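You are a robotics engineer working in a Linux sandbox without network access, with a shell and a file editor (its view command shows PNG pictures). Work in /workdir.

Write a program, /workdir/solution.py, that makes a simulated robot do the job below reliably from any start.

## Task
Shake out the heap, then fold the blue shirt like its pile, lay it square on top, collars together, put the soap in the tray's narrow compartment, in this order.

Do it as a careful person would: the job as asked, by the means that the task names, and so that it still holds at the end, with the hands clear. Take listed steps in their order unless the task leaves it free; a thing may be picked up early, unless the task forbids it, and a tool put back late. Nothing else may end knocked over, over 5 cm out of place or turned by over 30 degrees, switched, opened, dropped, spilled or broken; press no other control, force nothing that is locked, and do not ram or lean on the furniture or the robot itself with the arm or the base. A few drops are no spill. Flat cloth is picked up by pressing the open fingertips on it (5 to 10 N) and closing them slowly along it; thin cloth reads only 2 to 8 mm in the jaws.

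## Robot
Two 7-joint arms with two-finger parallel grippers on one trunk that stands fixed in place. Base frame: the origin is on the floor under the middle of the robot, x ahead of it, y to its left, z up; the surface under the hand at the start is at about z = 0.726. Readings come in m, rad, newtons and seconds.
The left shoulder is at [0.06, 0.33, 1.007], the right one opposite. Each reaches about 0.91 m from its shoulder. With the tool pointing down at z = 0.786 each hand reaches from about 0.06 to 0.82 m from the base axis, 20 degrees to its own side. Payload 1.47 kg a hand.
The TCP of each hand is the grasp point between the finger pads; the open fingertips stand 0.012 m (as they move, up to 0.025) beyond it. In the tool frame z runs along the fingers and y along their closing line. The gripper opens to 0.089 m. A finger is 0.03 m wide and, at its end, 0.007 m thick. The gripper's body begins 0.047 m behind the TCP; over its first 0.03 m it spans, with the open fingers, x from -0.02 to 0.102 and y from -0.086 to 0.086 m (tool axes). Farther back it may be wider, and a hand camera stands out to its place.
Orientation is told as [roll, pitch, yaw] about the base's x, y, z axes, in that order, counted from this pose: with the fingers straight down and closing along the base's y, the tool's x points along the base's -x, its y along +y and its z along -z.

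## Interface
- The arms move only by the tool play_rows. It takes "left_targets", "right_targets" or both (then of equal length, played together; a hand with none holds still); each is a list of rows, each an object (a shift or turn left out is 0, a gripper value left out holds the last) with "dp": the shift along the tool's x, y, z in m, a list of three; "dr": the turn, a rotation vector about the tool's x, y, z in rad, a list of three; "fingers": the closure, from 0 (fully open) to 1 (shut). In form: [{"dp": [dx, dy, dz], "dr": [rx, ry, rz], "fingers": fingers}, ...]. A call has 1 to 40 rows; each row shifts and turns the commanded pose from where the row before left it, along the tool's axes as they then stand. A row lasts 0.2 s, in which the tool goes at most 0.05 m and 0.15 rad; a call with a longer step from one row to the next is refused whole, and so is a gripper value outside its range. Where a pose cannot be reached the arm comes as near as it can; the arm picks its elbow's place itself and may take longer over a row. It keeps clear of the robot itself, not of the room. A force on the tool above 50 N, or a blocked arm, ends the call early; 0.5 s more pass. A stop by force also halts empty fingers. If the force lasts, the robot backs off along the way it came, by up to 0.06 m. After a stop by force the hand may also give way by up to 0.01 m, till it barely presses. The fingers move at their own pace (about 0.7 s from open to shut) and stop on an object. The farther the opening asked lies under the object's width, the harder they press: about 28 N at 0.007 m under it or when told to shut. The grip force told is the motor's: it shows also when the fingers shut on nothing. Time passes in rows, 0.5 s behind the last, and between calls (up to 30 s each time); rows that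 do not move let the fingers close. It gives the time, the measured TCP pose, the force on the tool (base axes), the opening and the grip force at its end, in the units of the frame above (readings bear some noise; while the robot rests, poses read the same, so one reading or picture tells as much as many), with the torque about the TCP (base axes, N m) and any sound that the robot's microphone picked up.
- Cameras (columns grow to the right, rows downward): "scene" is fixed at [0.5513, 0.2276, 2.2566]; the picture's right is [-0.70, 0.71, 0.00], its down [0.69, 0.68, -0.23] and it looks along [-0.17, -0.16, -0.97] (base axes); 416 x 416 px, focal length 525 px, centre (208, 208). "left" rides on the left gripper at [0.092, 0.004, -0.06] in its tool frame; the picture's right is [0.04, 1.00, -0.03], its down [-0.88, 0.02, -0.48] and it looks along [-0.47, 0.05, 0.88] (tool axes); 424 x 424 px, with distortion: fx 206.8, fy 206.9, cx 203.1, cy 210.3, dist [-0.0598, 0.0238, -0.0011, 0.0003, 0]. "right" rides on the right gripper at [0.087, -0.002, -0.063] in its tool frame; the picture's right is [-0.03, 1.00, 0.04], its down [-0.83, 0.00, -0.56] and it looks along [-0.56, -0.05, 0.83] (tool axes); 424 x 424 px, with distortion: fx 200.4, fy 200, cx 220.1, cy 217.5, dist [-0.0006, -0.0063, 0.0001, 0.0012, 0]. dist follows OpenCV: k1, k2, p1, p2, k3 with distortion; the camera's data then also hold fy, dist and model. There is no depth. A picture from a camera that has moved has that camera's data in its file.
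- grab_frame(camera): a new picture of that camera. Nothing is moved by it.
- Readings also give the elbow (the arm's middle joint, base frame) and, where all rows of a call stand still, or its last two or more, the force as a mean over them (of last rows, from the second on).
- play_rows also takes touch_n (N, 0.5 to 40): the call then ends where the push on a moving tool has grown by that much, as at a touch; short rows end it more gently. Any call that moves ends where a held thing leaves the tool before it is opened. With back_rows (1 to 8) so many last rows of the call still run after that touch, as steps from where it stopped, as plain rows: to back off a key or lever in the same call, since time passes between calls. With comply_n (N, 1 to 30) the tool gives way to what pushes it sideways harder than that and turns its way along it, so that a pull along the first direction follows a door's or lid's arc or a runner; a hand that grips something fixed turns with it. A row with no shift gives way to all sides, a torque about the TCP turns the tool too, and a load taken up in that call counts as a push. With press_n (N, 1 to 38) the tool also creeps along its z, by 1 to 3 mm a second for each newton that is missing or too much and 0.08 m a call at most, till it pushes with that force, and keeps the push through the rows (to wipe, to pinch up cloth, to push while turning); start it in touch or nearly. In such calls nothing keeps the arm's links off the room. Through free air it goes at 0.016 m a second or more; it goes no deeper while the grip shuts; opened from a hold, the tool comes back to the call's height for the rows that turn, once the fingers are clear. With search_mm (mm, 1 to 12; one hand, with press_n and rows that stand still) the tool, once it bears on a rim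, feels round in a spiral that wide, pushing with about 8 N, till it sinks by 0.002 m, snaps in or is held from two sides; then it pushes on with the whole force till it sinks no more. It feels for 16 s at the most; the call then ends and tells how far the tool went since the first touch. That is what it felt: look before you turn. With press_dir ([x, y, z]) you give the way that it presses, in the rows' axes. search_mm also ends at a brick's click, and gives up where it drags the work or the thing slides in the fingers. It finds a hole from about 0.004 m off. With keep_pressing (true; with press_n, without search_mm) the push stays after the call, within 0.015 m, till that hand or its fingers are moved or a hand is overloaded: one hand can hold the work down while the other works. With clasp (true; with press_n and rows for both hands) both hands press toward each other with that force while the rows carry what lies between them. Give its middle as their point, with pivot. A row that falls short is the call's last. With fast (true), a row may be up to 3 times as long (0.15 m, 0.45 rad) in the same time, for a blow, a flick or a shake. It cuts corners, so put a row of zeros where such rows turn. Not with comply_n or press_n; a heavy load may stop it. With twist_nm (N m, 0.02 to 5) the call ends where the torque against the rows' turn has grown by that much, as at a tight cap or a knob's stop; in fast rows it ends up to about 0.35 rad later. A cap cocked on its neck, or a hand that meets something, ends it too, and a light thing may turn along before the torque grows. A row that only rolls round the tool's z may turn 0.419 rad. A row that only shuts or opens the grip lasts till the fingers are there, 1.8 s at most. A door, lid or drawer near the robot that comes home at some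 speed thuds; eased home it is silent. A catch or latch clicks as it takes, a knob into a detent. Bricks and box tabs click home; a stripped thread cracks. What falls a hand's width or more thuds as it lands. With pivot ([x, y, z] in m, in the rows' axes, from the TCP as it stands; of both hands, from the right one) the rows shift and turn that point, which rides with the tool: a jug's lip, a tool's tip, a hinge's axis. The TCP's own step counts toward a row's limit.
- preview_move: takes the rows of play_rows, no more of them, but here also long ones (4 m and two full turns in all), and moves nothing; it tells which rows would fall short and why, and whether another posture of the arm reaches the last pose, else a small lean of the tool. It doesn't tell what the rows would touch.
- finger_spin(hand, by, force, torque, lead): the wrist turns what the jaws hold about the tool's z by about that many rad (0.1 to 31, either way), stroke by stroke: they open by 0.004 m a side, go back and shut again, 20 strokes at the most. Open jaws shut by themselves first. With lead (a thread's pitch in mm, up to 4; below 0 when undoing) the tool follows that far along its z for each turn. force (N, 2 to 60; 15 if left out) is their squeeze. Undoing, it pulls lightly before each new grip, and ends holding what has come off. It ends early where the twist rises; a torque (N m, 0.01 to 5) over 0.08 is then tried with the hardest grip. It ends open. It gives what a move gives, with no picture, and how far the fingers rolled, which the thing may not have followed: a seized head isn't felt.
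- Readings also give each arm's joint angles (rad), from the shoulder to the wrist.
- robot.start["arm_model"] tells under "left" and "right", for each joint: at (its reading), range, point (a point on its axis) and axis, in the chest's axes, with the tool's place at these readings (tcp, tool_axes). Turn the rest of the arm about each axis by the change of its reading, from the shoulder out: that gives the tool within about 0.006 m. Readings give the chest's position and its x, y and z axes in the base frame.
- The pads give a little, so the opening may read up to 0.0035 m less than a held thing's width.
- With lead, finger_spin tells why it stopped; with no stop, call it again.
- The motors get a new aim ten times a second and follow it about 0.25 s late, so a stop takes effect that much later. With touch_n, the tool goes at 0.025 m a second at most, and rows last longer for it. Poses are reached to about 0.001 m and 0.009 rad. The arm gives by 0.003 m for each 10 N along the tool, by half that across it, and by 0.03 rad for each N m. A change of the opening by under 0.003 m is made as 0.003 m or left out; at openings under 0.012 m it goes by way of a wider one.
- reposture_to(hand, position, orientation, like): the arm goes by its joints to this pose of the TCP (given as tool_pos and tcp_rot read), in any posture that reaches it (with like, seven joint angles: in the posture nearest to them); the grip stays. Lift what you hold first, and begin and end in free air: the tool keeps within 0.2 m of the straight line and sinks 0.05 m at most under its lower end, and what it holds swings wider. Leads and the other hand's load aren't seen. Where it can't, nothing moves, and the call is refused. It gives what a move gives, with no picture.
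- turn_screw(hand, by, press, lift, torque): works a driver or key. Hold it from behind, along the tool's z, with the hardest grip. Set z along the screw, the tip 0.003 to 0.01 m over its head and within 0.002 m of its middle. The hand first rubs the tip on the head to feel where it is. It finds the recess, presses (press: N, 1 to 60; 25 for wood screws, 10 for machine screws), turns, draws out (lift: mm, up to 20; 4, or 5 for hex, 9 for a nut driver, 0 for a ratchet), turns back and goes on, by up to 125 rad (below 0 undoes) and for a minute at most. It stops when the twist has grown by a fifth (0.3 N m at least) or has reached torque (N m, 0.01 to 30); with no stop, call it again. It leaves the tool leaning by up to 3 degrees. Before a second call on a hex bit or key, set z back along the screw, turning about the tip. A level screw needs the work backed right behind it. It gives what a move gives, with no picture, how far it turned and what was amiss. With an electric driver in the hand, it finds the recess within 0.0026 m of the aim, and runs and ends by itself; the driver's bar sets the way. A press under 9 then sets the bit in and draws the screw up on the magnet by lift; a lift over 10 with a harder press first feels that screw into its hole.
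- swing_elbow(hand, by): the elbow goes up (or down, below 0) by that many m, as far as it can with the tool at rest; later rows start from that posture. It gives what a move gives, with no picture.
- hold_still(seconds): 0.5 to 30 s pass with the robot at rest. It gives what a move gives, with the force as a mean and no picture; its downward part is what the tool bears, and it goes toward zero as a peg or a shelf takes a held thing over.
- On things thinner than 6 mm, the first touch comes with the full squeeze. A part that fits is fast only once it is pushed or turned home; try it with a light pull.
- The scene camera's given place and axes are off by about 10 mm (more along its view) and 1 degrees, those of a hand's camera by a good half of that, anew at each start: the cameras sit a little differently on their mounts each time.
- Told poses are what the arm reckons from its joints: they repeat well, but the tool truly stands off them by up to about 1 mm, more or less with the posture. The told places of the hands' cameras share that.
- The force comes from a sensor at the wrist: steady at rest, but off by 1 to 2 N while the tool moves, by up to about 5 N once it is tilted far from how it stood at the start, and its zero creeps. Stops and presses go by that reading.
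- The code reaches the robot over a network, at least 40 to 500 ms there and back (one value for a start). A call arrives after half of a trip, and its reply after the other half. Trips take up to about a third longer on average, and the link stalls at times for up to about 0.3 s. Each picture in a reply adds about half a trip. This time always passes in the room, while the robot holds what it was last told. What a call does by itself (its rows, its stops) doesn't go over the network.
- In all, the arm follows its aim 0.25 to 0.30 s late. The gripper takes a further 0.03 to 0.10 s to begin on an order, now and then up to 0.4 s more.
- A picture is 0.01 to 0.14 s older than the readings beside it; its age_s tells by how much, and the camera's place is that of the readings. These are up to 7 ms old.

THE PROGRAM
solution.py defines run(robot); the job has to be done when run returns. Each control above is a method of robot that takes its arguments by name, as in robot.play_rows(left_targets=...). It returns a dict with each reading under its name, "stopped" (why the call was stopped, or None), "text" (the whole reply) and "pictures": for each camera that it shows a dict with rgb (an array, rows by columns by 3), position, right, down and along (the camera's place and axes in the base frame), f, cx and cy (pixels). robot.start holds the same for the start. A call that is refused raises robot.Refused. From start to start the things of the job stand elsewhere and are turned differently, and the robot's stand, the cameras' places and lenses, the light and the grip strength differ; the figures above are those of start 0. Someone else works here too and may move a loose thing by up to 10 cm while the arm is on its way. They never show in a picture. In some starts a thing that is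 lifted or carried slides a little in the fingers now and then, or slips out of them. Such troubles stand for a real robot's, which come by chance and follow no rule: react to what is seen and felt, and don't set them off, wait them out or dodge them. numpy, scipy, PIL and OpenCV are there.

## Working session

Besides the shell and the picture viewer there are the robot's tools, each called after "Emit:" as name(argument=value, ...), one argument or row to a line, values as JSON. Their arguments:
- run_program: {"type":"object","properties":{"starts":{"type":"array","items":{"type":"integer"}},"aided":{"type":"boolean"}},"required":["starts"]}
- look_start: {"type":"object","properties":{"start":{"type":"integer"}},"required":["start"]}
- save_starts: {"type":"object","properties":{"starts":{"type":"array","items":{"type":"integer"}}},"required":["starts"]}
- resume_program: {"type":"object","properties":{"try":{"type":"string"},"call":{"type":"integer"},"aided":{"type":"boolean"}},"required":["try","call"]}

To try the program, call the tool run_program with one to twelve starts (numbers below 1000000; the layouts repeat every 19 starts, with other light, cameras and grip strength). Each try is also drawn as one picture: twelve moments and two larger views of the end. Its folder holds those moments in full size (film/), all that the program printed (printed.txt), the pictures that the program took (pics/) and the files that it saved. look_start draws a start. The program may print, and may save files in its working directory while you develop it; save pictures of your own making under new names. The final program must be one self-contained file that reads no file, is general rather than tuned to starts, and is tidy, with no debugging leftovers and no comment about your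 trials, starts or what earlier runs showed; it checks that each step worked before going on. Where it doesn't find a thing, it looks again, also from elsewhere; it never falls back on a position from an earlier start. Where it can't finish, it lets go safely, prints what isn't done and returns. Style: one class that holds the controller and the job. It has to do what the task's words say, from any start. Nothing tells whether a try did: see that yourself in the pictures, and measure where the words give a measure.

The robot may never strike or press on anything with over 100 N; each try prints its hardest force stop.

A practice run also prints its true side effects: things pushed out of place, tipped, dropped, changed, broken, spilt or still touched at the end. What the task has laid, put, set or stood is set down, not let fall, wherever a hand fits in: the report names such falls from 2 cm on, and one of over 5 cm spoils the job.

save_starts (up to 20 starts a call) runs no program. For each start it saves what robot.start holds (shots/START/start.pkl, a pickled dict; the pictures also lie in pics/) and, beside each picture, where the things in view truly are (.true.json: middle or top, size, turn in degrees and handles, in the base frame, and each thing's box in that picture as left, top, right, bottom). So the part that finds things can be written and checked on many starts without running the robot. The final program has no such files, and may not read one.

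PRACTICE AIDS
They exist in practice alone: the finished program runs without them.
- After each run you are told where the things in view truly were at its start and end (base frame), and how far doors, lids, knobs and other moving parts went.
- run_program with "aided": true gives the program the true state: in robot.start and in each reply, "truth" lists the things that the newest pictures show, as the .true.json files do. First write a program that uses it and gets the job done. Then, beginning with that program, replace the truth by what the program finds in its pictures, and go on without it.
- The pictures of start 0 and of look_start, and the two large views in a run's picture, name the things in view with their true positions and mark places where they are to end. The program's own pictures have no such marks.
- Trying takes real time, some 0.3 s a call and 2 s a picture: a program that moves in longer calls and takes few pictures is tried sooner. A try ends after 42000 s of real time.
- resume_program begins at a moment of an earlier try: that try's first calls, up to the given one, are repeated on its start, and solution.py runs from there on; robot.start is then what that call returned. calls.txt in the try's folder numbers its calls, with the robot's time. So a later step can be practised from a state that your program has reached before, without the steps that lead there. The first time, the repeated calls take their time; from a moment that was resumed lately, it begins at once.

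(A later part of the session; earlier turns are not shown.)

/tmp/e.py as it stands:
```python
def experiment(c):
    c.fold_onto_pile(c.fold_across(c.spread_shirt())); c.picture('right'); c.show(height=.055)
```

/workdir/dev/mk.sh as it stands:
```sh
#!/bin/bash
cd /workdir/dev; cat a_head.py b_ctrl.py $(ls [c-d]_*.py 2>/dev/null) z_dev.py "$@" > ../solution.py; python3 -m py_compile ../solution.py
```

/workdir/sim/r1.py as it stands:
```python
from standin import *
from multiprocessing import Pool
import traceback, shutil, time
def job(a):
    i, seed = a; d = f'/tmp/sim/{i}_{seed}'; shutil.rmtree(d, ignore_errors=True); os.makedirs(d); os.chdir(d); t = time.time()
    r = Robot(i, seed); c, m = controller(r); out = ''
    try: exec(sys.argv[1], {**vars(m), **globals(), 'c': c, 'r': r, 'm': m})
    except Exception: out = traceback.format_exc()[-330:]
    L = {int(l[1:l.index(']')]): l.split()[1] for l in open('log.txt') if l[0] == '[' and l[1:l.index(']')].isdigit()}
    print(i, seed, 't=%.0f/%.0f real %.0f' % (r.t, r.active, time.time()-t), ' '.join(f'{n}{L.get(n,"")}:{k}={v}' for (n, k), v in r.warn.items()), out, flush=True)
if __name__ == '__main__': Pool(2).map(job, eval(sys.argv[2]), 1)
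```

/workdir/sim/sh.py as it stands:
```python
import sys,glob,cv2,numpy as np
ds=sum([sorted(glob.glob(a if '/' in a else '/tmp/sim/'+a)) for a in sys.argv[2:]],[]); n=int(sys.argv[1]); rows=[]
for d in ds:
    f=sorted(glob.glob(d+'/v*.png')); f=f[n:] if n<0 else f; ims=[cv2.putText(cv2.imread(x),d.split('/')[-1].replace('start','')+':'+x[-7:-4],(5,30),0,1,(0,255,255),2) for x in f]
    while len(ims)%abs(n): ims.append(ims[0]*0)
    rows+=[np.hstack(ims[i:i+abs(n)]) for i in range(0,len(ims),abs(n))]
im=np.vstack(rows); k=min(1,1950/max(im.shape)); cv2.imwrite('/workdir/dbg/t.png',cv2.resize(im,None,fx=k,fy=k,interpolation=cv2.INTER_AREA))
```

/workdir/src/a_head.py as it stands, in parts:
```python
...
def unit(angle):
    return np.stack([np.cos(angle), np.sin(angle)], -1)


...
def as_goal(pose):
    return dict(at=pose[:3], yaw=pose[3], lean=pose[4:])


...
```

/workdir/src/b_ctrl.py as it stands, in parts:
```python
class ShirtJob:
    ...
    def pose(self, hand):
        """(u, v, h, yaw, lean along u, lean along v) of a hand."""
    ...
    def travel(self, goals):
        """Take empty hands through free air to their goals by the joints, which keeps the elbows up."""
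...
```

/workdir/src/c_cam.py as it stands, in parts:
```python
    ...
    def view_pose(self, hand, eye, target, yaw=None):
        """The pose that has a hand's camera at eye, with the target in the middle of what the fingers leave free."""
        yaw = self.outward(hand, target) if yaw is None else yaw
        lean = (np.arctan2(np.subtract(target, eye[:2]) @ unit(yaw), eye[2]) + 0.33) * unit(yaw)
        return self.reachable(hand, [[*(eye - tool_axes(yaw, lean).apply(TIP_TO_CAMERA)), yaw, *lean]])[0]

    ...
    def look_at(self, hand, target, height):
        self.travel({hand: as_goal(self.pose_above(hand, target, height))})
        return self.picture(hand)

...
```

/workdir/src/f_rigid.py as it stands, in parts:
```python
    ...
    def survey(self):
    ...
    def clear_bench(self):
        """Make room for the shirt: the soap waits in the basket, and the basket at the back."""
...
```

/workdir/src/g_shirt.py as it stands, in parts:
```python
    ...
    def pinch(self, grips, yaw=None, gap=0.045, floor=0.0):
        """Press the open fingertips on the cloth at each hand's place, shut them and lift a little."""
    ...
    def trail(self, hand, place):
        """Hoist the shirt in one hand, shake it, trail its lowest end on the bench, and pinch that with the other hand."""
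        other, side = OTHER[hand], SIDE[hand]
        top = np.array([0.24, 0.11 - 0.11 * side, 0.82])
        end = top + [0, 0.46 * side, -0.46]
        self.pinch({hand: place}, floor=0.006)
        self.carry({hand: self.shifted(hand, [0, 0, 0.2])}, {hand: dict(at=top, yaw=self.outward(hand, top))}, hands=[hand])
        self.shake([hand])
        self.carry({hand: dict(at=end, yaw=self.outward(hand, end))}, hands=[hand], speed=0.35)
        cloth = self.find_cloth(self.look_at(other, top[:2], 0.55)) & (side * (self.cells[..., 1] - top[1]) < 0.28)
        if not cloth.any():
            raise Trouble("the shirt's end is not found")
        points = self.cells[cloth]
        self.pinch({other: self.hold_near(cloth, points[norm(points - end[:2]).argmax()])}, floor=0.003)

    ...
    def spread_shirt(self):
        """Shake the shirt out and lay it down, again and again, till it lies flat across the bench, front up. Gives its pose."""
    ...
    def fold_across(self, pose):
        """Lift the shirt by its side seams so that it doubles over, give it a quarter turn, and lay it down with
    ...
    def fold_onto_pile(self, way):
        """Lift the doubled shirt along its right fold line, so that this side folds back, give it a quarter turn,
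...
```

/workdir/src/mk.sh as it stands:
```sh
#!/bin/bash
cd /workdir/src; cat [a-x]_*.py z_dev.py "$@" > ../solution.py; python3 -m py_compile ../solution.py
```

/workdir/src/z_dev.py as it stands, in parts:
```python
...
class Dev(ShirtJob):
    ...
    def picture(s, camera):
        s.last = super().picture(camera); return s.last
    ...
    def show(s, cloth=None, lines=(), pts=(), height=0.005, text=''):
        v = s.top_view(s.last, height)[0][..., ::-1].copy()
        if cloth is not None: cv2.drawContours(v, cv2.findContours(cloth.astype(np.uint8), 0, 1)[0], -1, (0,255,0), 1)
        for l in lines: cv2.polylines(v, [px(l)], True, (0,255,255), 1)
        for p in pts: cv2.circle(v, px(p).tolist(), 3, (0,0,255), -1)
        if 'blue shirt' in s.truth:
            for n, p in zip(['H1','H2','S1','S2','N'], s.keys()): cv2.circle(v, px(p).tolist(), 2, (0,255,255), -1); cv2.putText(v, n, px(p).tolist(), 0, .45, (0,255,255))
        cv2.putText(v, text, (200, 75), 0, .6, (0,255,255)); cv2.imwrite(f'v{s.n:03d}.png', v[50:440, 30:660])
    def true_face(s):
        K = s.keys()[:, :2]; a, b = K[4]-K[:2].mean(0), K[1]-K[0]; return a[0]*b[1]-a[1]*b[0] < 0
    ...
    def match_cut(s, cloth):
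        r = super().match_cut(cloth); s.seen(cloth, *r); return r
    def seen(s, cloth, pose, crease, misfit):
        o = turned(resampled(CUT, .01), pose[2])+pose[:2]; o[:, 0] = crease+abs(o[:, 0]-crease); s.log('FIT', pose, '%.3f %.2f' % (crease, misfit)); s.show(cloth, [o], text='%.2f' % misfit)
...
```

View /workdir/dbg/t.png

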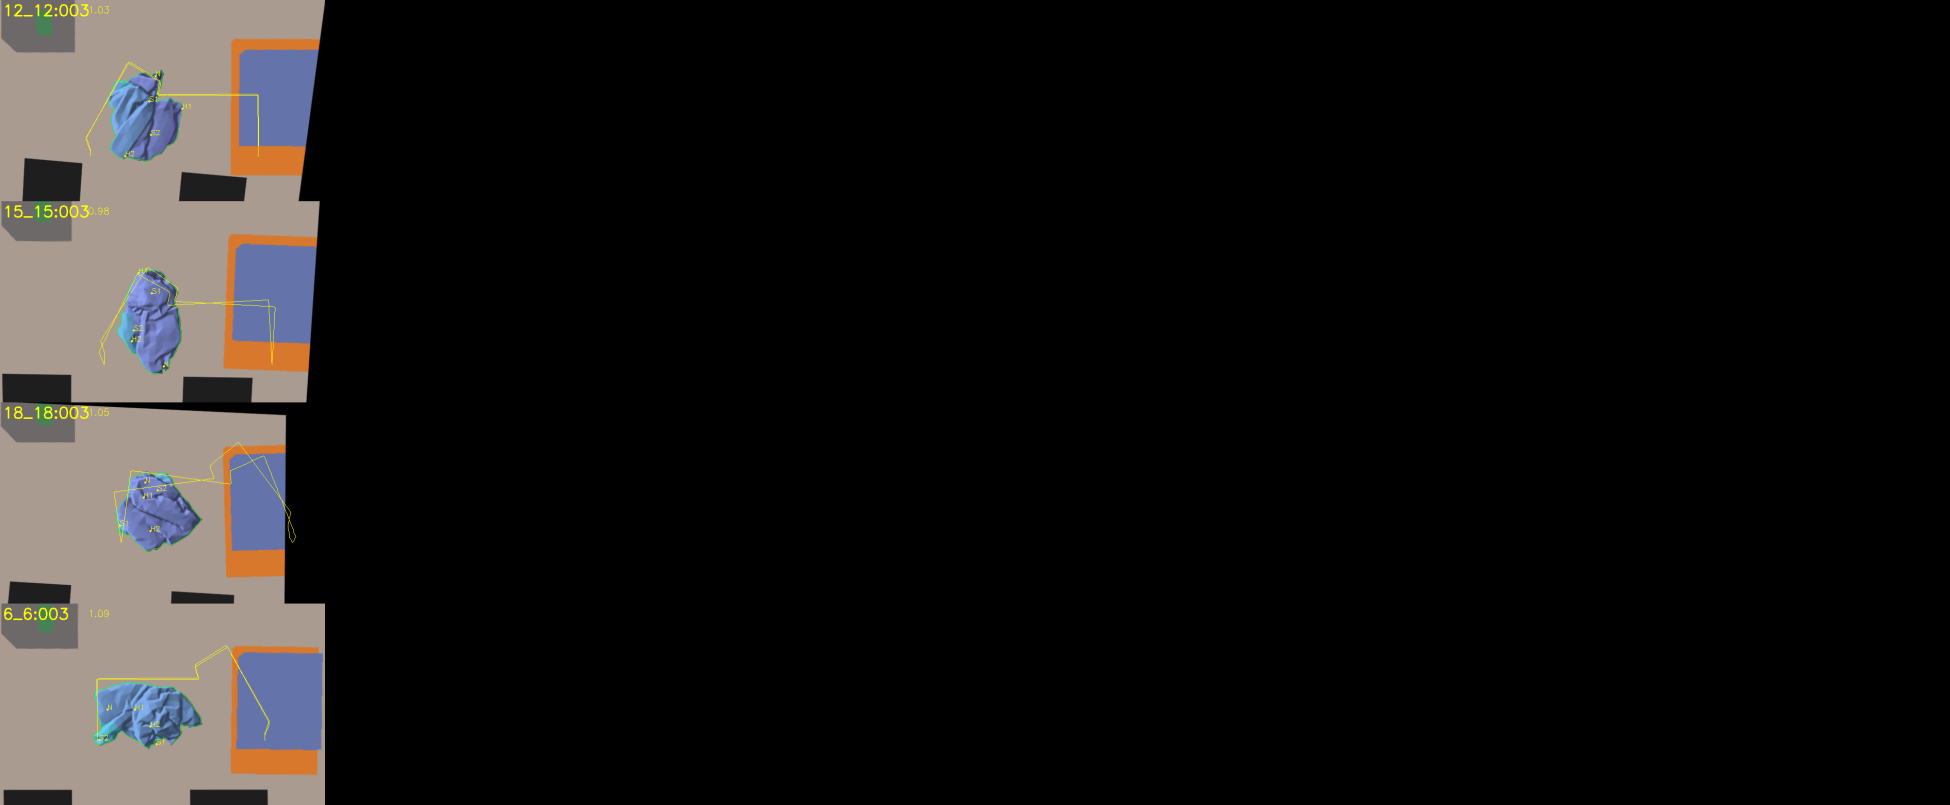

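```bash
cd /workdir; printf '#!/bin/bash\ncd /workdir; (echo "from dbg.ed import *"; cat) | python3 - && src/mk.sh /tmp/e.py\n' > ed; chmod +x ed; cd sim; timeout 500 python3 r1.py 'c.cleared(); experiment(c)' '[(i,i) for i in (15,18,12,6)]'; python3 sh.py 7 '*'; grep -H "LET GO" /tmp/sim/*/log.txt
```

```text
15 15 t=560/255 real 106 49trail/shake:arms=-0.006 172travel/reposture:arms=0.037 173spread_shirt/pinch:arms=0.027 174spread_shirt/pinch:arms=0.009 175spread_shirt/pinch:arms=0.016 176spread_shirt/hang:arms=0.037 215trail/shake:arms=-0.006 1066, in experiment
    c.fold_onto_pile(c.fold_across(c.spread_shirt())); c.picture('right'); c.show(height=.055)
                                   ~~~~~~~~~~~~~~^^
  File "/workdir/solution.py", line 947, in spread_shirt
    raise Trouble("the shirt does not come to lie flat")
sol.Trouble: the shirt does not come to lie flat

12 12 t=575/259 real 104 10trail/shake:arms=0.015 1066, in experiment
    c.fold_onto_pile(c.fold_across(c.spread_shirt())); c.picture('right'); c.show(height=.055)
                                   ~~~~~~~~~~~~~~^^
  File "/workdir/solution.py", line 947, in spread_shirt
    raise Trouble("the shirt does not come to lie flat")
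sol.Trouble: the shirt does not come to lie flat

6 6 t=633/292 real 140 9trail/shake:arms=0.003 53spread_shirt/trail:arms=-0.014 54trail/shake:arms=0.003 112trail/shake:arms=0.003 136trail/shake:arms=0.003 232trail/shake:arms=0.003 249trail/shake:arms=0.003 249trail/shake:rwhip=0.805 265trail/shake:arms=0.003 282trail/shake:arms=0.003 1066, in experiment
    c.fold_onto_pile(c.fold_across(c.spread_shirt())); c.picture('right'); c.show(height=.055)
                                   ~~~~~~~~~~~~~~^^
  File "/workdir/solution.py", line 947, in spread_shirt
    raise Trouble("the shirt does not come to lie flat")
sol.Trouble: the shirt does not come to lie flat

/tmp/sim/18_18/log.txt:LET GO the shirt's end is not found
/tmp/sim/18_18/log.txt:LET GO no part of the shirt lies where it can be pinched
/tmp/sim/18_18/log.txt:LET GO the shirt's end is not found
/tmp/sim/18_18/log.txt:LET GO the shirt's end is not found
/tmp/sim/18_18/log.txt:LET GO the shirt's end is not found
/tmp/sim/18_18/log.txt:LET GO the shirt's end is not found
/tmp/sim/18_18/log.txt:LET GO the shirt's end is not found
/tmp/sim/18_18/log.txt:LET GO the shirt's end is not found
/tmp/sim/18_18/log.txt:LET GO the shirt's end is not found
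/tmp/sim/18_18/log.txt:LET GO the shirt's end is not found
/tmp/sim/18_18/log.txt:LET GO the shirt's end is not found
/tmp/sim/6_6/log.txt:LET GO no part of the shirt lies where it can be pinched
/tmp/sim/6_6/log.txt:LET GO no part of the shirt lies where it can be pinched
/tmp/sim/6_6/log.txt:LET GO the shirt's end is not found
/tmp/sim/6_6/log.txt:LET GO the shirt's end is not found
```

View /workdir/dbg/t.png

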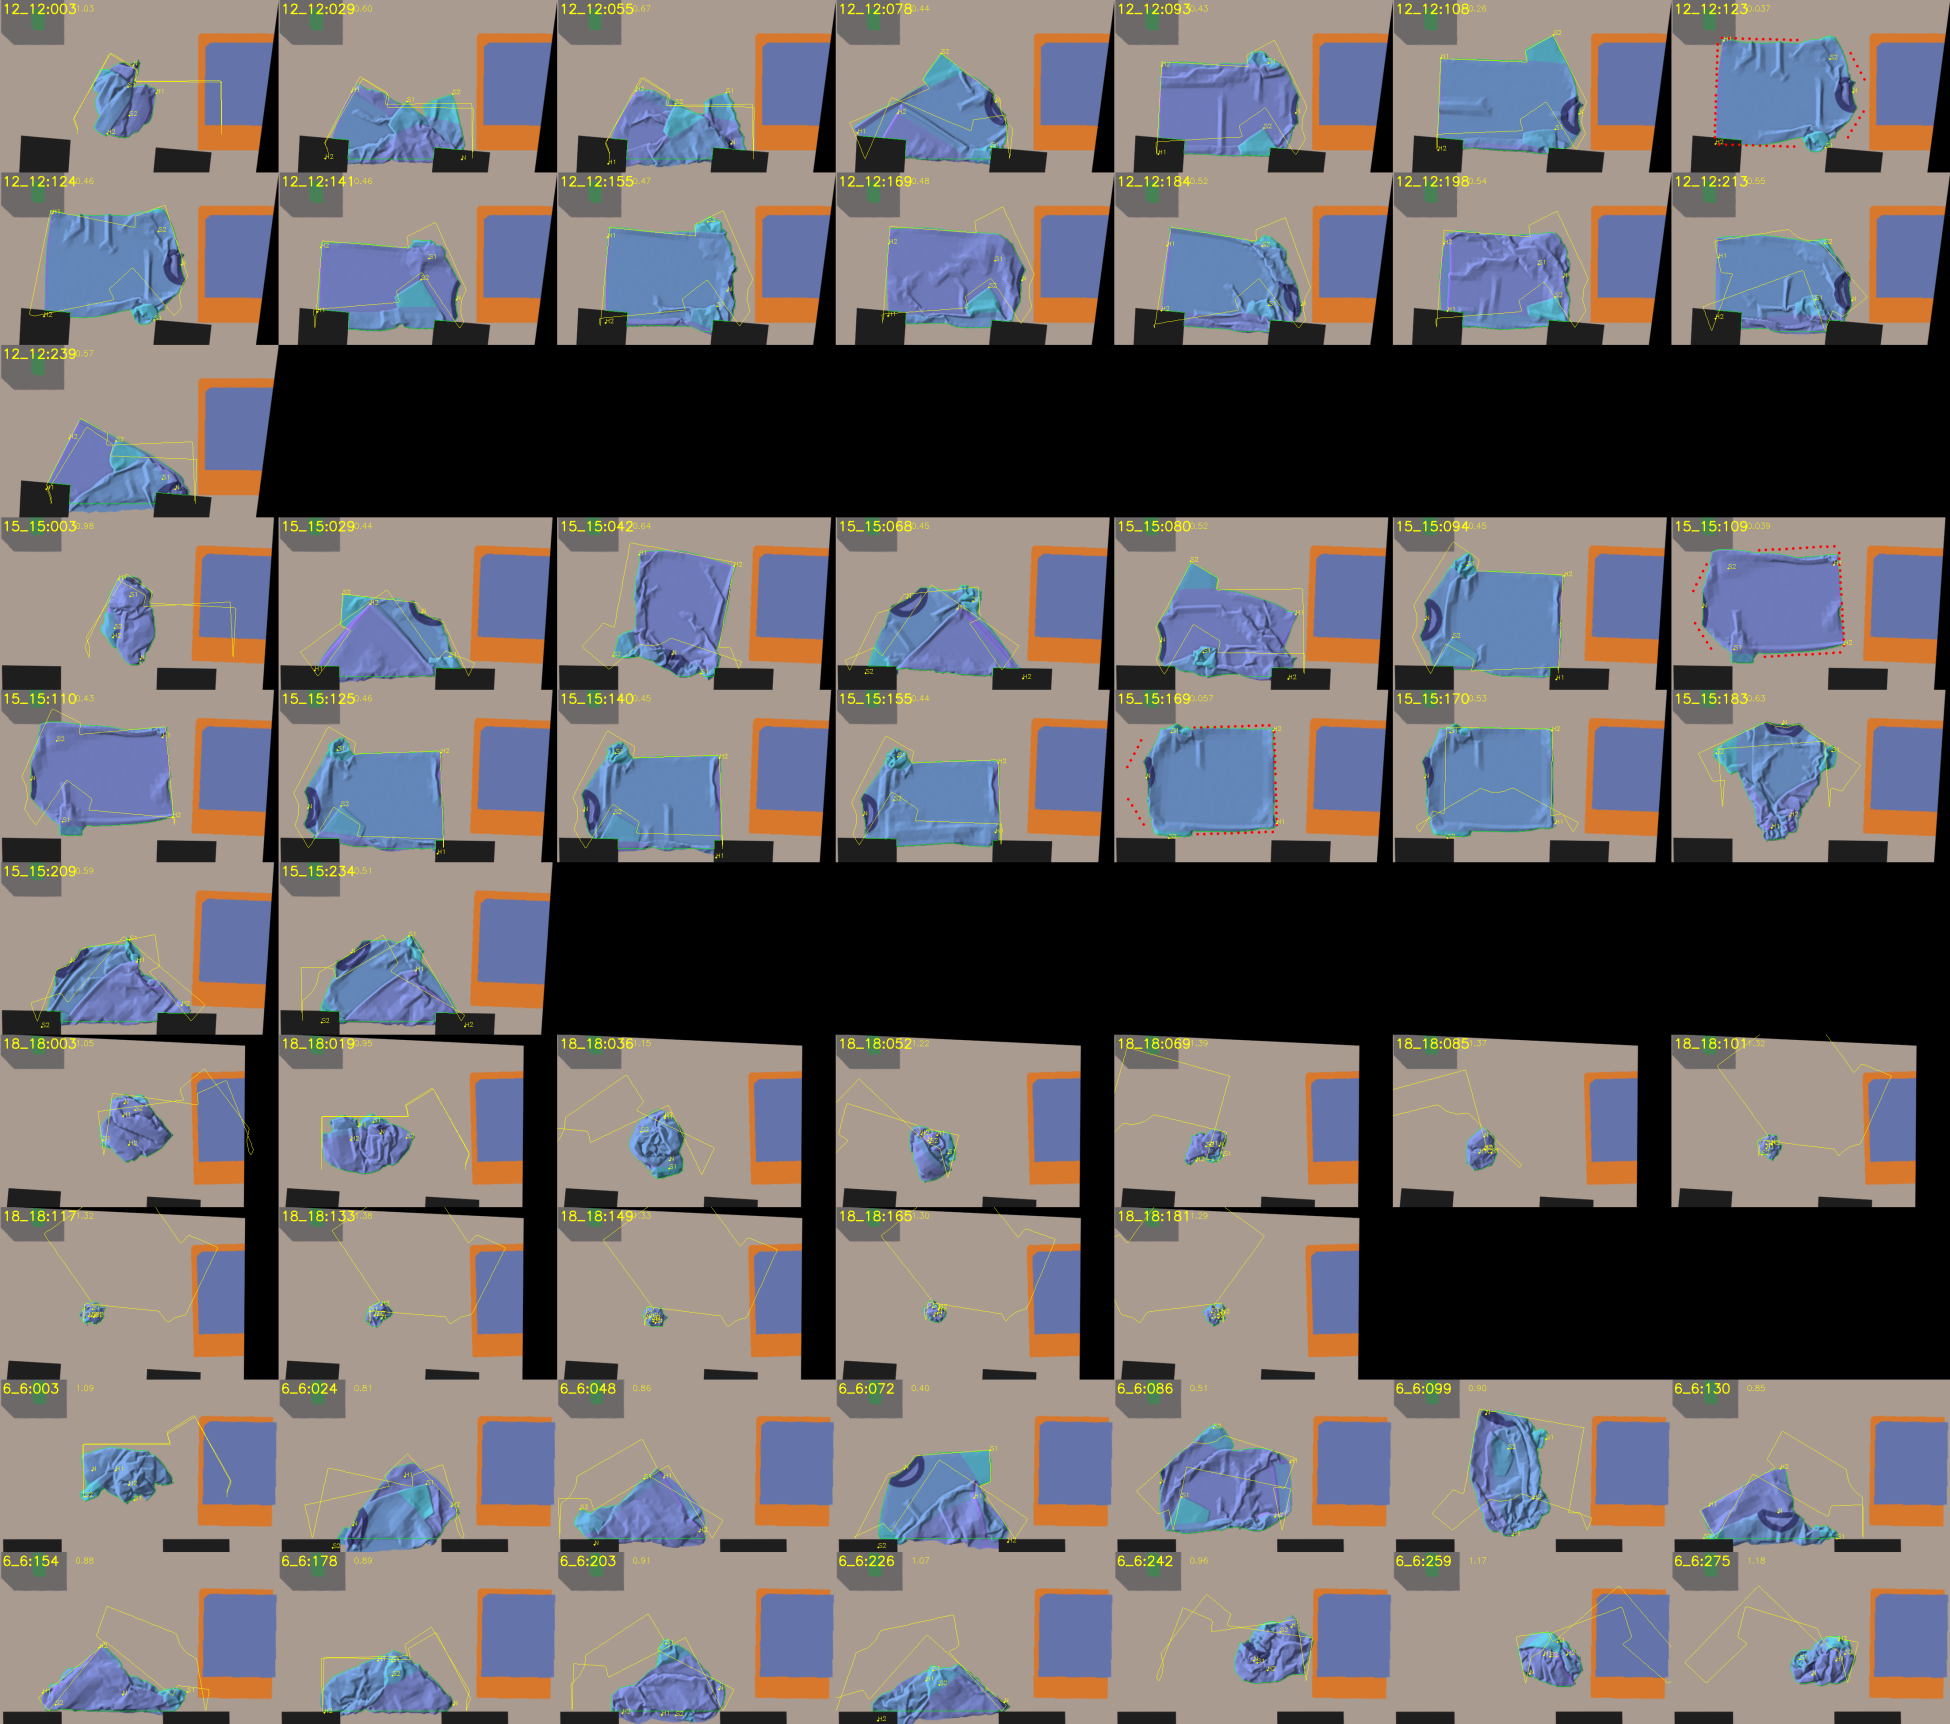

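```bash
cd /workdir; cat > /tmp/e.py <<'E'
def experiment(c):
    c.limit = 5; c.survey(); c.clear_bench()
    c.fold_onto_pile(c.fold_across(c.spread_shirt())); c.picture('right'); c.show(height=.055)
E
./ed <<'E'
sub('g_shirt.py','''        self.pinch({hand: place}, floor=0.006)
''','''        self.travel({other: as_goal(self.view_pose(other, np.array([0.16, top[1] - 0.24 * side, 0.5]), top[:2] + [0.05, 0], 0.5 * side))})
        self.pinch({hand: place}, floor=0.006)
''','self.look_at(other, top[:2], 0.55)','self.picture(other)')
sub('z_dev.py','''s.seen(cloth, *r); return r''','''s.seen(cloth, *r); s.limit -= 1; assert s.limit; return r
    limit = 99
    def front_shows(s, pose):
        s.look_at('left' if np.sin(pose[2]) > 0 else 'right', pose[:2]+.58*unit(pose[2]), .3); s.picture('scene'); return s.true_face()
    def hang(s, *a):
        r = super().hang(*a); s.picture('scene'); return r''')
E
cd sim; rm -rf /tmp/sim; timeout 500 python3 r1.py 'c.cleared(); c.limit=2; c.spread_shirt()' '[(i,i+20) for i in (15,18,12,6,0,3)]' | cut -c1-200 | grep real
```

```text
18 38 t=60/26 real 11 22hang/shake:wall=0.043 24lay_towards/lay:wall=0.014 25lay/release:wall=0.053 ease, misfit = self.match_cut(cloth)
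15 35 t=61/28 real 12  ease, misfit = self.match_cut(cloth)
12 32 t=41/14 real 8  ease, misfit = self.match_cut(cloth)
6 26 t=60/26 real 11  ease, misfit = self.match_cut(cloth)
0 20 t=41/14 real 7  ease, misfit = self.match_cut(cloth)
3 23 t=61/28 real 11  ease, misfit = self.match_cut(cloth)
```

Emit:
run_program(
  starts=[0,3,12],
  aided=true,
)

```text
start 0: the program ran to its end; ended at 274 s after 155 calls; force stops 0; side effects: shirt basket was pushed out of place; picture: runs/022_start0/film.png
truly, at the start (base frame, m): blue shirt middle [0.577, -0.004, 0.77], its own corners (two of the hem, then the upper outer ends) [[0.67, 0.004, 0.729], [0.567, -0.022, 0.728], [0.657, 0.121, 0.738], [0.646, -0.063, 0.727]], the middle of its top edge [0.468, 0.027, 0.73], 12% lying open; soap middle [0.46, 0.447, 0.739], turned -130.0 degrees; tray's narrow compartment top [0.403, -0.457, 0.73], turned -88.0 degrees; orange van tray middle [0.603, -0.451, 0.735], turned -88.0 degrees; folded blue shirt middle [0.64, -0.453, 0.759], turned -87.0 degrees; folded blue shirt middle [0.655, -0.446, 0.739], turned -89.0 degrees
truly, at the end (base frame, m): blue shirt middle [0.52, 0.15, 0.733], its own corners (two of the hem, then the upper outer ends) [[0.305, -0.198, 0.74], [0.701, -0.198, 0.728], [0.844, 0.308, 0.753], [0.426, 0.32, 0.745]], the middle of its top edge [0.504, 0.444, 0.729], 82% lying open; soap middle [0.949, 0.413, 0.743], turned 2.0 degrees; tray's narrow compartment top [0.403, -0.456, 0.73], turned -88.0 degrees

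start 3: the program ran to its end; ended at 346 s after 182 calls; force stops 0; side effects: van tray was pushed out of place; shirt basket hangs over the edge; picture: runs/022_start3/film.png
truly, at the start (base frame, m): blue shirt middle [0.514, 0.001, 0.783], its own corners (two of the hem, then the upper outer ends) [[0.455, -0.043, 0.741], [0.506, -0.009, 0.741], [0.473, -0.126, 0.752], [0.444, 0.075, 0.741]], the middle of its top edge [0.627, -0.021, 0.744], 12% lying open; soap middle [0.395, 0.294, 0.752], turned 25.0 degrees; tray's narrow compartment top [0.394, -0.463, 0.744], turned -94.0 degrees; folded blue shirt middle [0.617, -0.48, 0.773], turned -92.0 degrees; orange van tray middle [0.583, -0.474, 0.748], turned -94.0 degrees; folded blue shirt middle [0.634, -0.479, 0.753], turned -95.0 degrees
truly, at the end (base frame, m): blue shirt middle [0.432, -0.416, 0.797], its own corners (two of the hem, then the upper outer ends) [[0.466, -0.538, 0.786], [0.404, -0.535, 0.793], [0.491, -0.478, 0.793], [0.374, -0.453, 0.784]], the middle of its top edge [0.431, -0.609, 0.785], 29% lying open; soap middle [0.939, 0.369, 0.756], turned -2.0 degrees; tray's narrow compartment top [0.441, -0.199, 0.744], turned 179.0 degrees

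start 12: the program ran to its end; ended at 376 s after 193 calls; force stops 0; side effects: van tray was pushed out of place; shirt basket was pushed out of place; picture: runs/022_start12/film.png
truly, at the start (base frame, m): blue shirt middle [0.559, 0.079, 0.761], its own corners (two of the hem, then the upper outer ends) [[0.506, 0.109, 0.741], [0.58, 0.108, 0.73], [0.489, -0.063, 0.729], [0.518, 0.12, 0.729]], the middle of its top edge [0.691, 0.027, 0.732], 15% lying open; soap middle [0.461, 0.34, 0.742], turned 52.0 degrees; tray's narrow compartment top [0.382, -0.425, 0.732], turned -94.0 degrees; washing basket middle [0.759, 0.367, 0.77], turned -4.0 degrees; folded blue shirt middle [0.636, -0.446, 0.762], turned -93.0 degrees; orange van tray middle [0.596, -0.44, 0.738], turned -94.0 degrees; folded blue shirt middle [0.654, -0.442, 0.741], turned -95.0 degrees
truly, at the end (base frame, m): blue shirt middle [0.492, -0.407, 0.785], its own corners (two of the hem, then the upper outer ends) [[0.532, -0.536, 0.777], [0.466, -0.509, 0.788], [0.552, -0.473, 0.785], [0.432, -0.452, 0.772]], the middle of its top edge [0.5, -0.587, 0.773], 27% lying open; soap middle [0.989, 0.425, 0.746], turned 177.0 degrees; tray's narrow compartment top [0.507, -0.158, 0.732], turned 177.0 degrees
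```

```bash
cd /workdir; python3 sim/sh.py 5 'runs/022*'; grep -H -E "LET GO|REFUSED|Error" runs/022*/log.txt; tail -n +28 runs/022_start0/log.txt | sed 's/\[[-0-9]*, [-0-9]*, [-0-9]*\] //g; s/  */ /g' | cut -c1-190 | head -120
```

```text
runs/022_start0/log.txt:AssertionError
runs/022_start12/log.txt:REFUSED ['travel', 'reposture'] it found no way there; nothing moved
runs/022_start12/log.txt:REFUSED ['travel', 'reposture'] it found no way there; nothing moved
[23] pic left put_basket/look_at 0.12
[24] travel/reposture 1s t=40.3 l:[0.22 0.397 0.431] w=88.9 F=[ 0.1 -0. 0.2]
[25] pic left put_basket/look_at 0.12
 find_basket (Box(centre=([0.364, 0.427]), angle=(6.661338147750939e-16), size=([0.279, 0.231])), (0.08600000000000002))
[26] travel/reposture 2s t=43.9 l:[0.3 0.312 0.159] w=88.9 F=[0.3 0.3 0.3]
[27] put_basket/move_basket 1s t=45.1 l:[0.299 0.312 0.093] w=49.9 F=[-0.1 -0.4 0.2]
[28] put_basket/move_basket 2s t=47.9 l:[0.299 0.31 0.058] w=49.9 F=[0.1 0.3 0.2]
[29] put_basket/move_basket 1s t=49.1 l:[0.3 0.31 0.057] w=3.1 F=[-1.4 0.6 3.2]
[30] put_basket/move_basket 2s t=50.3 l:[0.354 0.349 0.059] w=3.1 F=[-0.2 0. -2.2]
[31] put_basket/move_basket 1s t=51.6 l:[0.354 0.349 0.06 ] w=40.2 F=[0.3 0.1 0.2]
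[32] put_basket/move_basket 1s t=53.2 l:[0.325 0.349 0.16 ] w=88.9 F=[ 0.2 -0. 0.1]
[33] travel/reposture 1s t=55.0 l:[0.273 0.34 0.432] w=88.9 F=[0.1 0.1 0.1]
[34] pic left put_basket/look_at 0.12
[35] travel/reposture 1s t=56.9 l:[0.273 0.425 0.431] w=88.9 F=[ 0.2 -0.1 0.2]
[36] pic left put_basket/look_at 0.12
 find_basket (Box(centre=([0.42 , 0.464]), angle=(6.661338147750939e-16), size=([0.279, 0.231])), (0.08600000000000002))
[37] travel/reposture 2s t=60.5 l:[0.064 0.417 0.191] w=88.9 F=[0.1 0.2 0.3]
[38] pic left locate_soap/look_at 0.12
 find_soap Box(centre=([0.144, 0.507]), angle=(0.8685400552589045), size=([0.079, 0.05 ]))
[39] travel/reposture 1s t=61.8 l:[0.067 0.486 0.184] w=88.9 F=[-0.1 -0.5 0.2]
[40] pic left locate_soap/look_at 0.12
 find_soap Box(centre=([0.145, 0.509]), angle=(0.876058092437171), size=([0.078, 0.05 ]))
[41] travel/reposture 2s t=65.6 l:[0.145 0.509 0.15 ] w=88.9 F=[0. 0.2 0.3]
[42] clear_bench/carry_soap 1s t=66.8 l:[0.145 0.51 0.035] w=74.9 F=[-0.1 0.1 0.1]
[43] clear_bench/carry_soap 1s t=68.4 l:[0.144 0.508 0.01 ] w=74.9 F=[-0.2 0.1 0.5]
[44] clear_bench/carry_soap 1s t=69.7 l:[0.144 0.508 0.01 ] w=44.1 F=[-0.4 -0.4 0.3]
[45] clear_bench/carry_soap 5s t=74.8 l:[0.381 0.465 0.024] w=44.1 F=[ 0. 0.4 -0.1]
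[46] clear_bench/carry_soap 2s t=76.3 row 1 (left hand): the force on the tool changed by as much as was asked; the c l:[0.38 0.464 0.014] w=44.1 F=[0. 0.2 0.5]
[47] clear_bench/carry_soap 1s t=77.3 l:[0.38 0.464 0.014] w=56.2 F=[0. 0.2 0.5]
[48] clear_bench/carry_soap 1s t=79.6 l:[0.38 0.464 0.155] w=88.9 F=[0. 0.2 0.3]
[49] travel/reposture 1s t=81.6 l:[0.286 0.453 0.182] w=88.9 F=[0.4 0.3 0.3]
[50] pic left locate_soap/look_at 0.12
 find_soap Box(centre=([0.379, 0.463]), angle=(0.0), size=([0.074, 0.046]))
[51] travel/reposture 1s t=84.3 l:[0.276 0.34 0.431] w=88.9 F=[0.3 0.1 0.4]
[52] pic left put_basket/look_at 0.12
[53] travel/reposture 1s t=86.2 l:[0.275 0.424 0.432] w=88.9 F=[ 0.2 -0. 0.6]
[54] pic left put_basket/look_at 0.12
 find_basket (Box(centre=([0.419, 0.466]), angle=(6.661338147750939e-16), size=([0.279, 0.228])), (0.08600000000000002))
[55] travel/reposture 2s t=89.6 l:[0.355 0.353 0.158] w=88.9 F=[0.2 0.5 0.1]
[56] put_basket/move_basket 3s t=90.7 l:[0.354 0.351 0.094] w=49.9 F=[0.1 0.5 0.6]
[57] put_basket/move_basket 1s t=92.7 l:[0.354 0.351 0.058] w=49.9 F=[0.1 0.2 0.5]
[58] put_basket/move_basket 1s t=94.2 l:[0.354 0.352 0.058] w=3.1 F=[ 0.5 -0. 0.3]
[59] put_basket/move_basket 3s t=96.7 l:[0.616 0.35 0.058] w=3.1 F=[-0.3 -0.4 0.1]
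[60] put_basket/move_basket 1s t=97.7 l:[0.618 0.35 0.06 ] w=40.2 F=[0.1 0.1 0.2]
[61] put_basket/move_basket 1s t=99.3 l:[0.587 0.35 0.16 ] w=88.5 F=[ 0.5 -0.1 0.4]
[62] travel/reposture 1s t=101.7 l:[0.449 0.342 0.426] w=88.5 F=[ 0.2 -0.1 0.7]
[63] pic left put_basket/look_at 0.12
[64] travel/reposture 1s t=103.6 l:[0.449 0.424 0.427] w=88.5 F=[ 0.1 -0. 0.6]
[65] pic left put_basket/look_at 0.12
 find_basket (Box(centre=([0.667, 0.466]), angle=(0.020000000000000684), size=([0.255, 0.231])), (0.08600000000000002))
[66] travel/reposture 2s t=107.1 l:[0.201 0.421 0.12 ] w=88.5 F=[0.1 0.4 0.7]
[67] clear_bench/feel_bench 1s t=108.5 l:[0.2 0.419 0.012] w=12.5 F=[ 0.1 -0. 0.5]
[68] clear_bench/feel_bench 2s t=111.3 row 11 (left hand): the force on the tool changed by as much as was asked; the l:[ 0.2 0.42 -0.003] w=12.5 F=[-0.1 0.4 0.8]
[69] clear_bench/feel_bench 1s t=113.1 l:[0.2 0.42 0.15] w=88.9 F=[0.2 0.1 0.5]
[70] travel/reposture 2s t=115.6 l:[0.091 0.17 0.559] w=88.9 F=[ 0.1 -0. 0.5]
[71] pic left experiment/spread_shirt 0.12
FIT [-0.153 -0.405 0.682] 0.158 1.20
[72] travel/reposture 2s t=118.5 r:[ 0.154 -0.243 0.377] w=88.9 F=[0.8 1.1 1.1]
[73] travel/reposture 1s t=120.4 l:[0.323 0.174 0.146] w=88.9 F=[ 0.3 -0.1 0.3]
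[74] trail/pinch 18s t=122.6 l:[0.321 0.174 0.006] w=45.6 F=[0.1 0.2 1.1]
[75] trail/pinch 13s t=123.5 l:[0.322 0.174 0.004] w=45.6 F=[-0.2 0.3 3.6]
[76] trail/pinch 110s t=130.5 l:[0.321 0.174 0.032] w=5.1 F=[ 0.3 -0.2 0.7]
[77] spread_shirt/trail 36s t=133.1 l:[0.238 0.003 0.822] w=4.7 F=[ 0.7 -0. -0.6]
[78] trail/shake 25s t=135.1 l:[0.239 0.002 0.82 ] w=4.7 F=[-0.3 0.1 -1. ]
[79] spread_shirt/trail 23s t=137.6 l:[0.241 0.459 0.36 ] w=4.7 F=[-0. -0.4 0.7]
[80] pic right spread_shirt/trail 0.28
[81] travel/reposture 21s t=139.9 r:[ 0.266 -0.022 0.143] w=88.9 F=[-0. -0.2 0.2]
[82] trail/pinch 13s t=141.3 r:[ 0.267 -0.022 0.004] w=45.6 F=[-0.1 0. 0.7]
[83] trail/pinch 8s t=142.2 r:[ 0.267 -0.022 0.002] w=45.6 F=[-1.5 -0.7 4.8]
[84] trail/pinch 38s t=145.7 r:[ 0.266 -0.023 0.029] w=4.3 F=[-0.2 0.5 0.1]
[85] hang/hang 25s t=147.7 l:[0.249 0.358 0.65 ] w=4.7 F=[ 0.8 -0. -0.4] r:[ 0.251 -0.121 0.649] w=4.3 F=[ 1.8 1.3 -0.5]
[86] hang/hang 19s t=149.3 l:[0.249 0.418 0.65 ] w=4.7 F=[ 0.3 -0.3 -0.3] r:[ 0.25 -0.12 0.65] w=4.3 F=[0.9 1.6 0.3]
[87] hang/hang 28s t=150.9 l:[0.25 0.479 0.65 ] w=4.7 F=[ 0.4 -0.4 -0.5] r:[ 0.25 -0.122 0.65 ] w=4.3 F=[1.1 1.6 0.2]
[88] hang/hang 23s t=152.7 l:[0.251 0.521 0.65 ] w=4.7 F=[ 0.3 -0.6 -0.2] r:[ 0.249 -0.139 0.65 ] w=4.3 F=[1.2 1.8 0. ]
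[89] hang/hang 13s t=153.6 l:[0.25 0.52 0.65] w=5.1 F=[ 0.3 -1.8 -0.2] r:[ 0.25 -0.2 0.649] w=4.3 F=[ 1.2 2.3 -0.7]
[90] hang/shake 26s t=155.6 l:[0.249 0.52 0.65 ] w=4.7 F=[ 0.1 -1.3 -0.1] r:[ 0.249 -0.2 0.65 ] w=4.3 F=[ 1. 2.2 -0.1]
[91] pic scene spread_shirt/hang 0.19
[92] lay_towards/lay 62s t=160.6 l:[0.029 0.522 0.022] w=4.7 F=[ 0.6 -0.5 0.4] r:[ 0.029 -0.2 0.022] w=4.3 F=[0.2 0.3 0.1]
[93] lay/release 21s t=163.2 l:[0.03 0.523 0.163] w=88.9 F=[ 0.1 -0. 0.5] r:[ 0.029 -0.201 0.163] w=88.9 F=[ 0. 0.3 -0.1]
[94] travel/reposture 1s t=165.2 l:[0.09 0.169 0.56 ] w=88.9 F=[0.5 0.4 0.6]
[95] travel/reposture 2s t=167.8 r:[ 0.117 -0.354 0.541] w=88.9 F=[1. 1. 0.1]
[96] pic left experiment/spread_shirt 0.64
FIT [-0.128 -0.073 0.803] 0.014 0.20
 best_grips ({'left': ([0.432, 0.18 ]), 'right': ([ 0.04 , -0.212])}, (0.5374884578350875), (0.04024642249980882))
[97] travel/reposture 2s t=171.7 l:[0.432 0.179 0.144] w=88.9 F=[ 0.4 -0.1 0.3]
[98] travel/reposture 2s t=174.3 r:[ 0.041 -0.212 0.141] w=88.9 F=[-0.2 0. 0.2]
[99] spread_shirt/pinch 23s t=177.0 l:[0.432 0.181 0.003] w=44.9 F=[ 0.1 -0.3 1.3] r:[ 0.041 -0.218 0.011] w=49.9 F=[ -5. -15.1 25.8]
[100] spread_shirt/pinch 10s t=177.8 l:[0.433 0.181 0.003] w=44.9 F=[-0.7 0.1 3.7] r:[ 0.041 -0.217 0.012] w=49.5 F=[ -5.2 -13.1 23.9]
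[101] spread_shirt/pinch 9s t=178.7 l:[0.433 0.18 0.002] w=45.2 F=[-0.4 -0.4 5.6] r:[ 0.041 -0.216 0.013] w=48.4 F=[ -4.4 -10.2 20.8]
[102] spread_shirt/pinch 7s t=179.5 l:[0.434 0.18 0.003] w=45.2 F=[-2.3 0.2 8.2] r:[ 0.041 -0.216 0.013] w=48.0 F=[-3.4 -8.6 18.3]
[103] spread_shirt/pinch 8s t=180.3 l:[0.434 0.18 0.003] w=45.2 F=[-2.2 0.8 9.7] r:[ 0.041 -0.215 0.014] w=48.0 F=[-3.6 -7.9 18.4]
[104] spread_shirt/pinch 8s t=181.2 l:[0.434 0.18 0.003] w=45.2 F=[-1.7 0.3 10.4] r:[ 0.041 -0.215 0.014] w=47.6 F=[-3.6 -6.6 16.5]
[105] spread_shirt/pinch 8s t=182.0 l:[0.435 0.18 0.002] w=45.6 F=[-1.7 0. 11.4] r:[ 0.041 -0.215 0.014] w=47.2 F=[-2.5 -5.8 15.5]
[106] spread_shirt/pinch 9s t=182.8 l:[0.435 0.18 0.002] w=45.6 F=[-2.7 0.2 11.8] r:[ 0.041 -0.215 0.014] w=47.2 F=[-2.3 -5.8 15. ]
[107] spread_shirt/pinch 9s t=183.7 l:[0.435 0.18 0.002] w=45.6 F=[-3.1 0.4 12.8] r:[ 0.041 -0.215 0.014] w=47.2 F=[-2.2 -5.6 15. ]
[108] spread_shirt/pinch 42s t=186.7 l:[0.432 0.182 0.021] w=3.1 F=[0.2 0.1 0.6] r:[ 0.039 -0.212 0.038] w=2.0 F=[ 0.2 0.1 -0.1]
[109] hang/hang 27s t=189.0 l:[0.247 0.396 0.669] w=3.1 F=[ 1.3 -0.1 -1.1] r:[ 0.252 -0.121 0.669] w=2.0 F=[1.3 1.6 0.3]
[110] hang/hang 11s t=190.0 l:[0.251 0.426 0.67 ] w=3.1 F=[ 0.4 -0.7 -0.4] r:[ 0.249 -0.121 0.67 ] w=2.0 F=[1. 1.8 0.4]
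[111] hang/hang 9s t=190.8 l:[0.25 0.455 0.67 ] w=3.1 F=[ 0.7 -3. -0.5] r:[ 0.25 -0.119 0.669] w=2.0 F=[0.8 3.4 0.2]
[112] hang/shake 22s t=192.8 l:[0.25 0.456 0.671] w=3.1 F=[ 0.1 -2.4 0. ] r:[ 0.25 -0.121 0.671] w=2.0 F=[0.7 3.7 0.4]
[113] pic scene spread_shirt/hang 0.11
[114] lay_towards/lay 56s t=197.8 l:[0.029 0.457 0.021] w=3.1 F=[ 0.6 -2.8 0.1] r:[ 0.031 -0.12 0.022] w=2.0 F=[-0.4 1.9 0.9]
[115] lay/release 14s t=200.4 l:[0.03 0.458 0.162] w=88.9 F=[ 0.3 -0.2 0.5] r:[ 0.031 -0.119 0.162] w=88.9 F=[ 0.1 -0.1 0.1]
[116] travel/reposture 1s t=202.4 l:[0.091 0.169 0.56 ] w=88.9 F=[ 0.6 -0. -0.1]
[117] travel/reposture 2s t=204.9 r:[ 0.118 -0.353 0.54 ] w=88.9 F=[1.3 0.9 0.1]
[118] pic left experiment/spread_shirt 0.87
FIT [ 0.245 -0.106 1.653] -0.006 0.22
 best_grips ({'left': ([0.018, 0.458]), 'right': ([ 0.022, -0.112])}, (0.5511136882970736), (0.033781474073971966))
[119] travel/reposture 2s t=208.4 l:[0.104 0.457 0.181] w=88.9 F=[ 0.3 -0.1 0.4]
[120] pic left front_shows/look_at 0.87
[121] pic scene spread_shirt/front_shows 0.87
[122] travel/reposture 1s t=210.1 l:[0.018 0.458 0.141] w=88.9 F=[0.4 0.2 0.1]
[123] travel/reposture 1s t=211.9 r:[ 0.022 -0.112 0.14 ] w=88.9 F=[-0.4 -0.2 -0.3]
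[124] spread_shirt/pinch 14s t=214.1 l:[0.018 0.457 0.003] w=44.9 F=[-0.7 0.1 4.5] r:[ 0.023 -0.111 0.002] w=44.9 F=[-0.2 -0.1 0.2]
[125] spread_shirt/pinch 12s t=215.0 l:[0.018 0.457 0.002] w=45.6 F=[-1.9 -1.5 8.9] r:[ 0.023 -0.111 0. ] w=45.2 F=[-1.8 -0.7 5.7]
[126] spread_shirt/pinch 40s t=217.8 l:[0.017 0.457 0.028] w=4.7 F=[ 0.4 -2.9 0.1] r:[ 0.023 -0.11 0.028] w=4.3 F=[ 0.1 2.7 -0.3]
[127] hang/hang 40s t=221.0 l:[0.248 0.409 0.672] w=4.7 F=[ 0.5 -0.8 -0.1] r:[ 0.251 -0.116 0.669] w=3.9 F=[ 1.1 1.5 -0.1]
[128] hang/hang 11s t=221.8 l:[0.251 0.438 0.67 ] w=4.7 F=[ 0.2 -3.3 0.1] r:[ 0.25 -0.12 0.669] w=4.3 F=[ 0.9 4.2 -0.1]
[129] hang/hang 11s t=222.7 l:[0.249 0.431 0.67 ] w=4.7 F=[ 0.1 -1.9 0. ] r:[ 0.25 -0.121 0.67 ] w=4.3 F=[ 0.5 3.3 -0.2]
[130] hang/shake 24s t=224.7 l:[0.249 0.43 0.671] w=4.7 F=[ 0.3 -2.1 0.2] r:[ 0.25 -0.122 0.671] w=4.3 F=[0.9 2.9 0.5]
```

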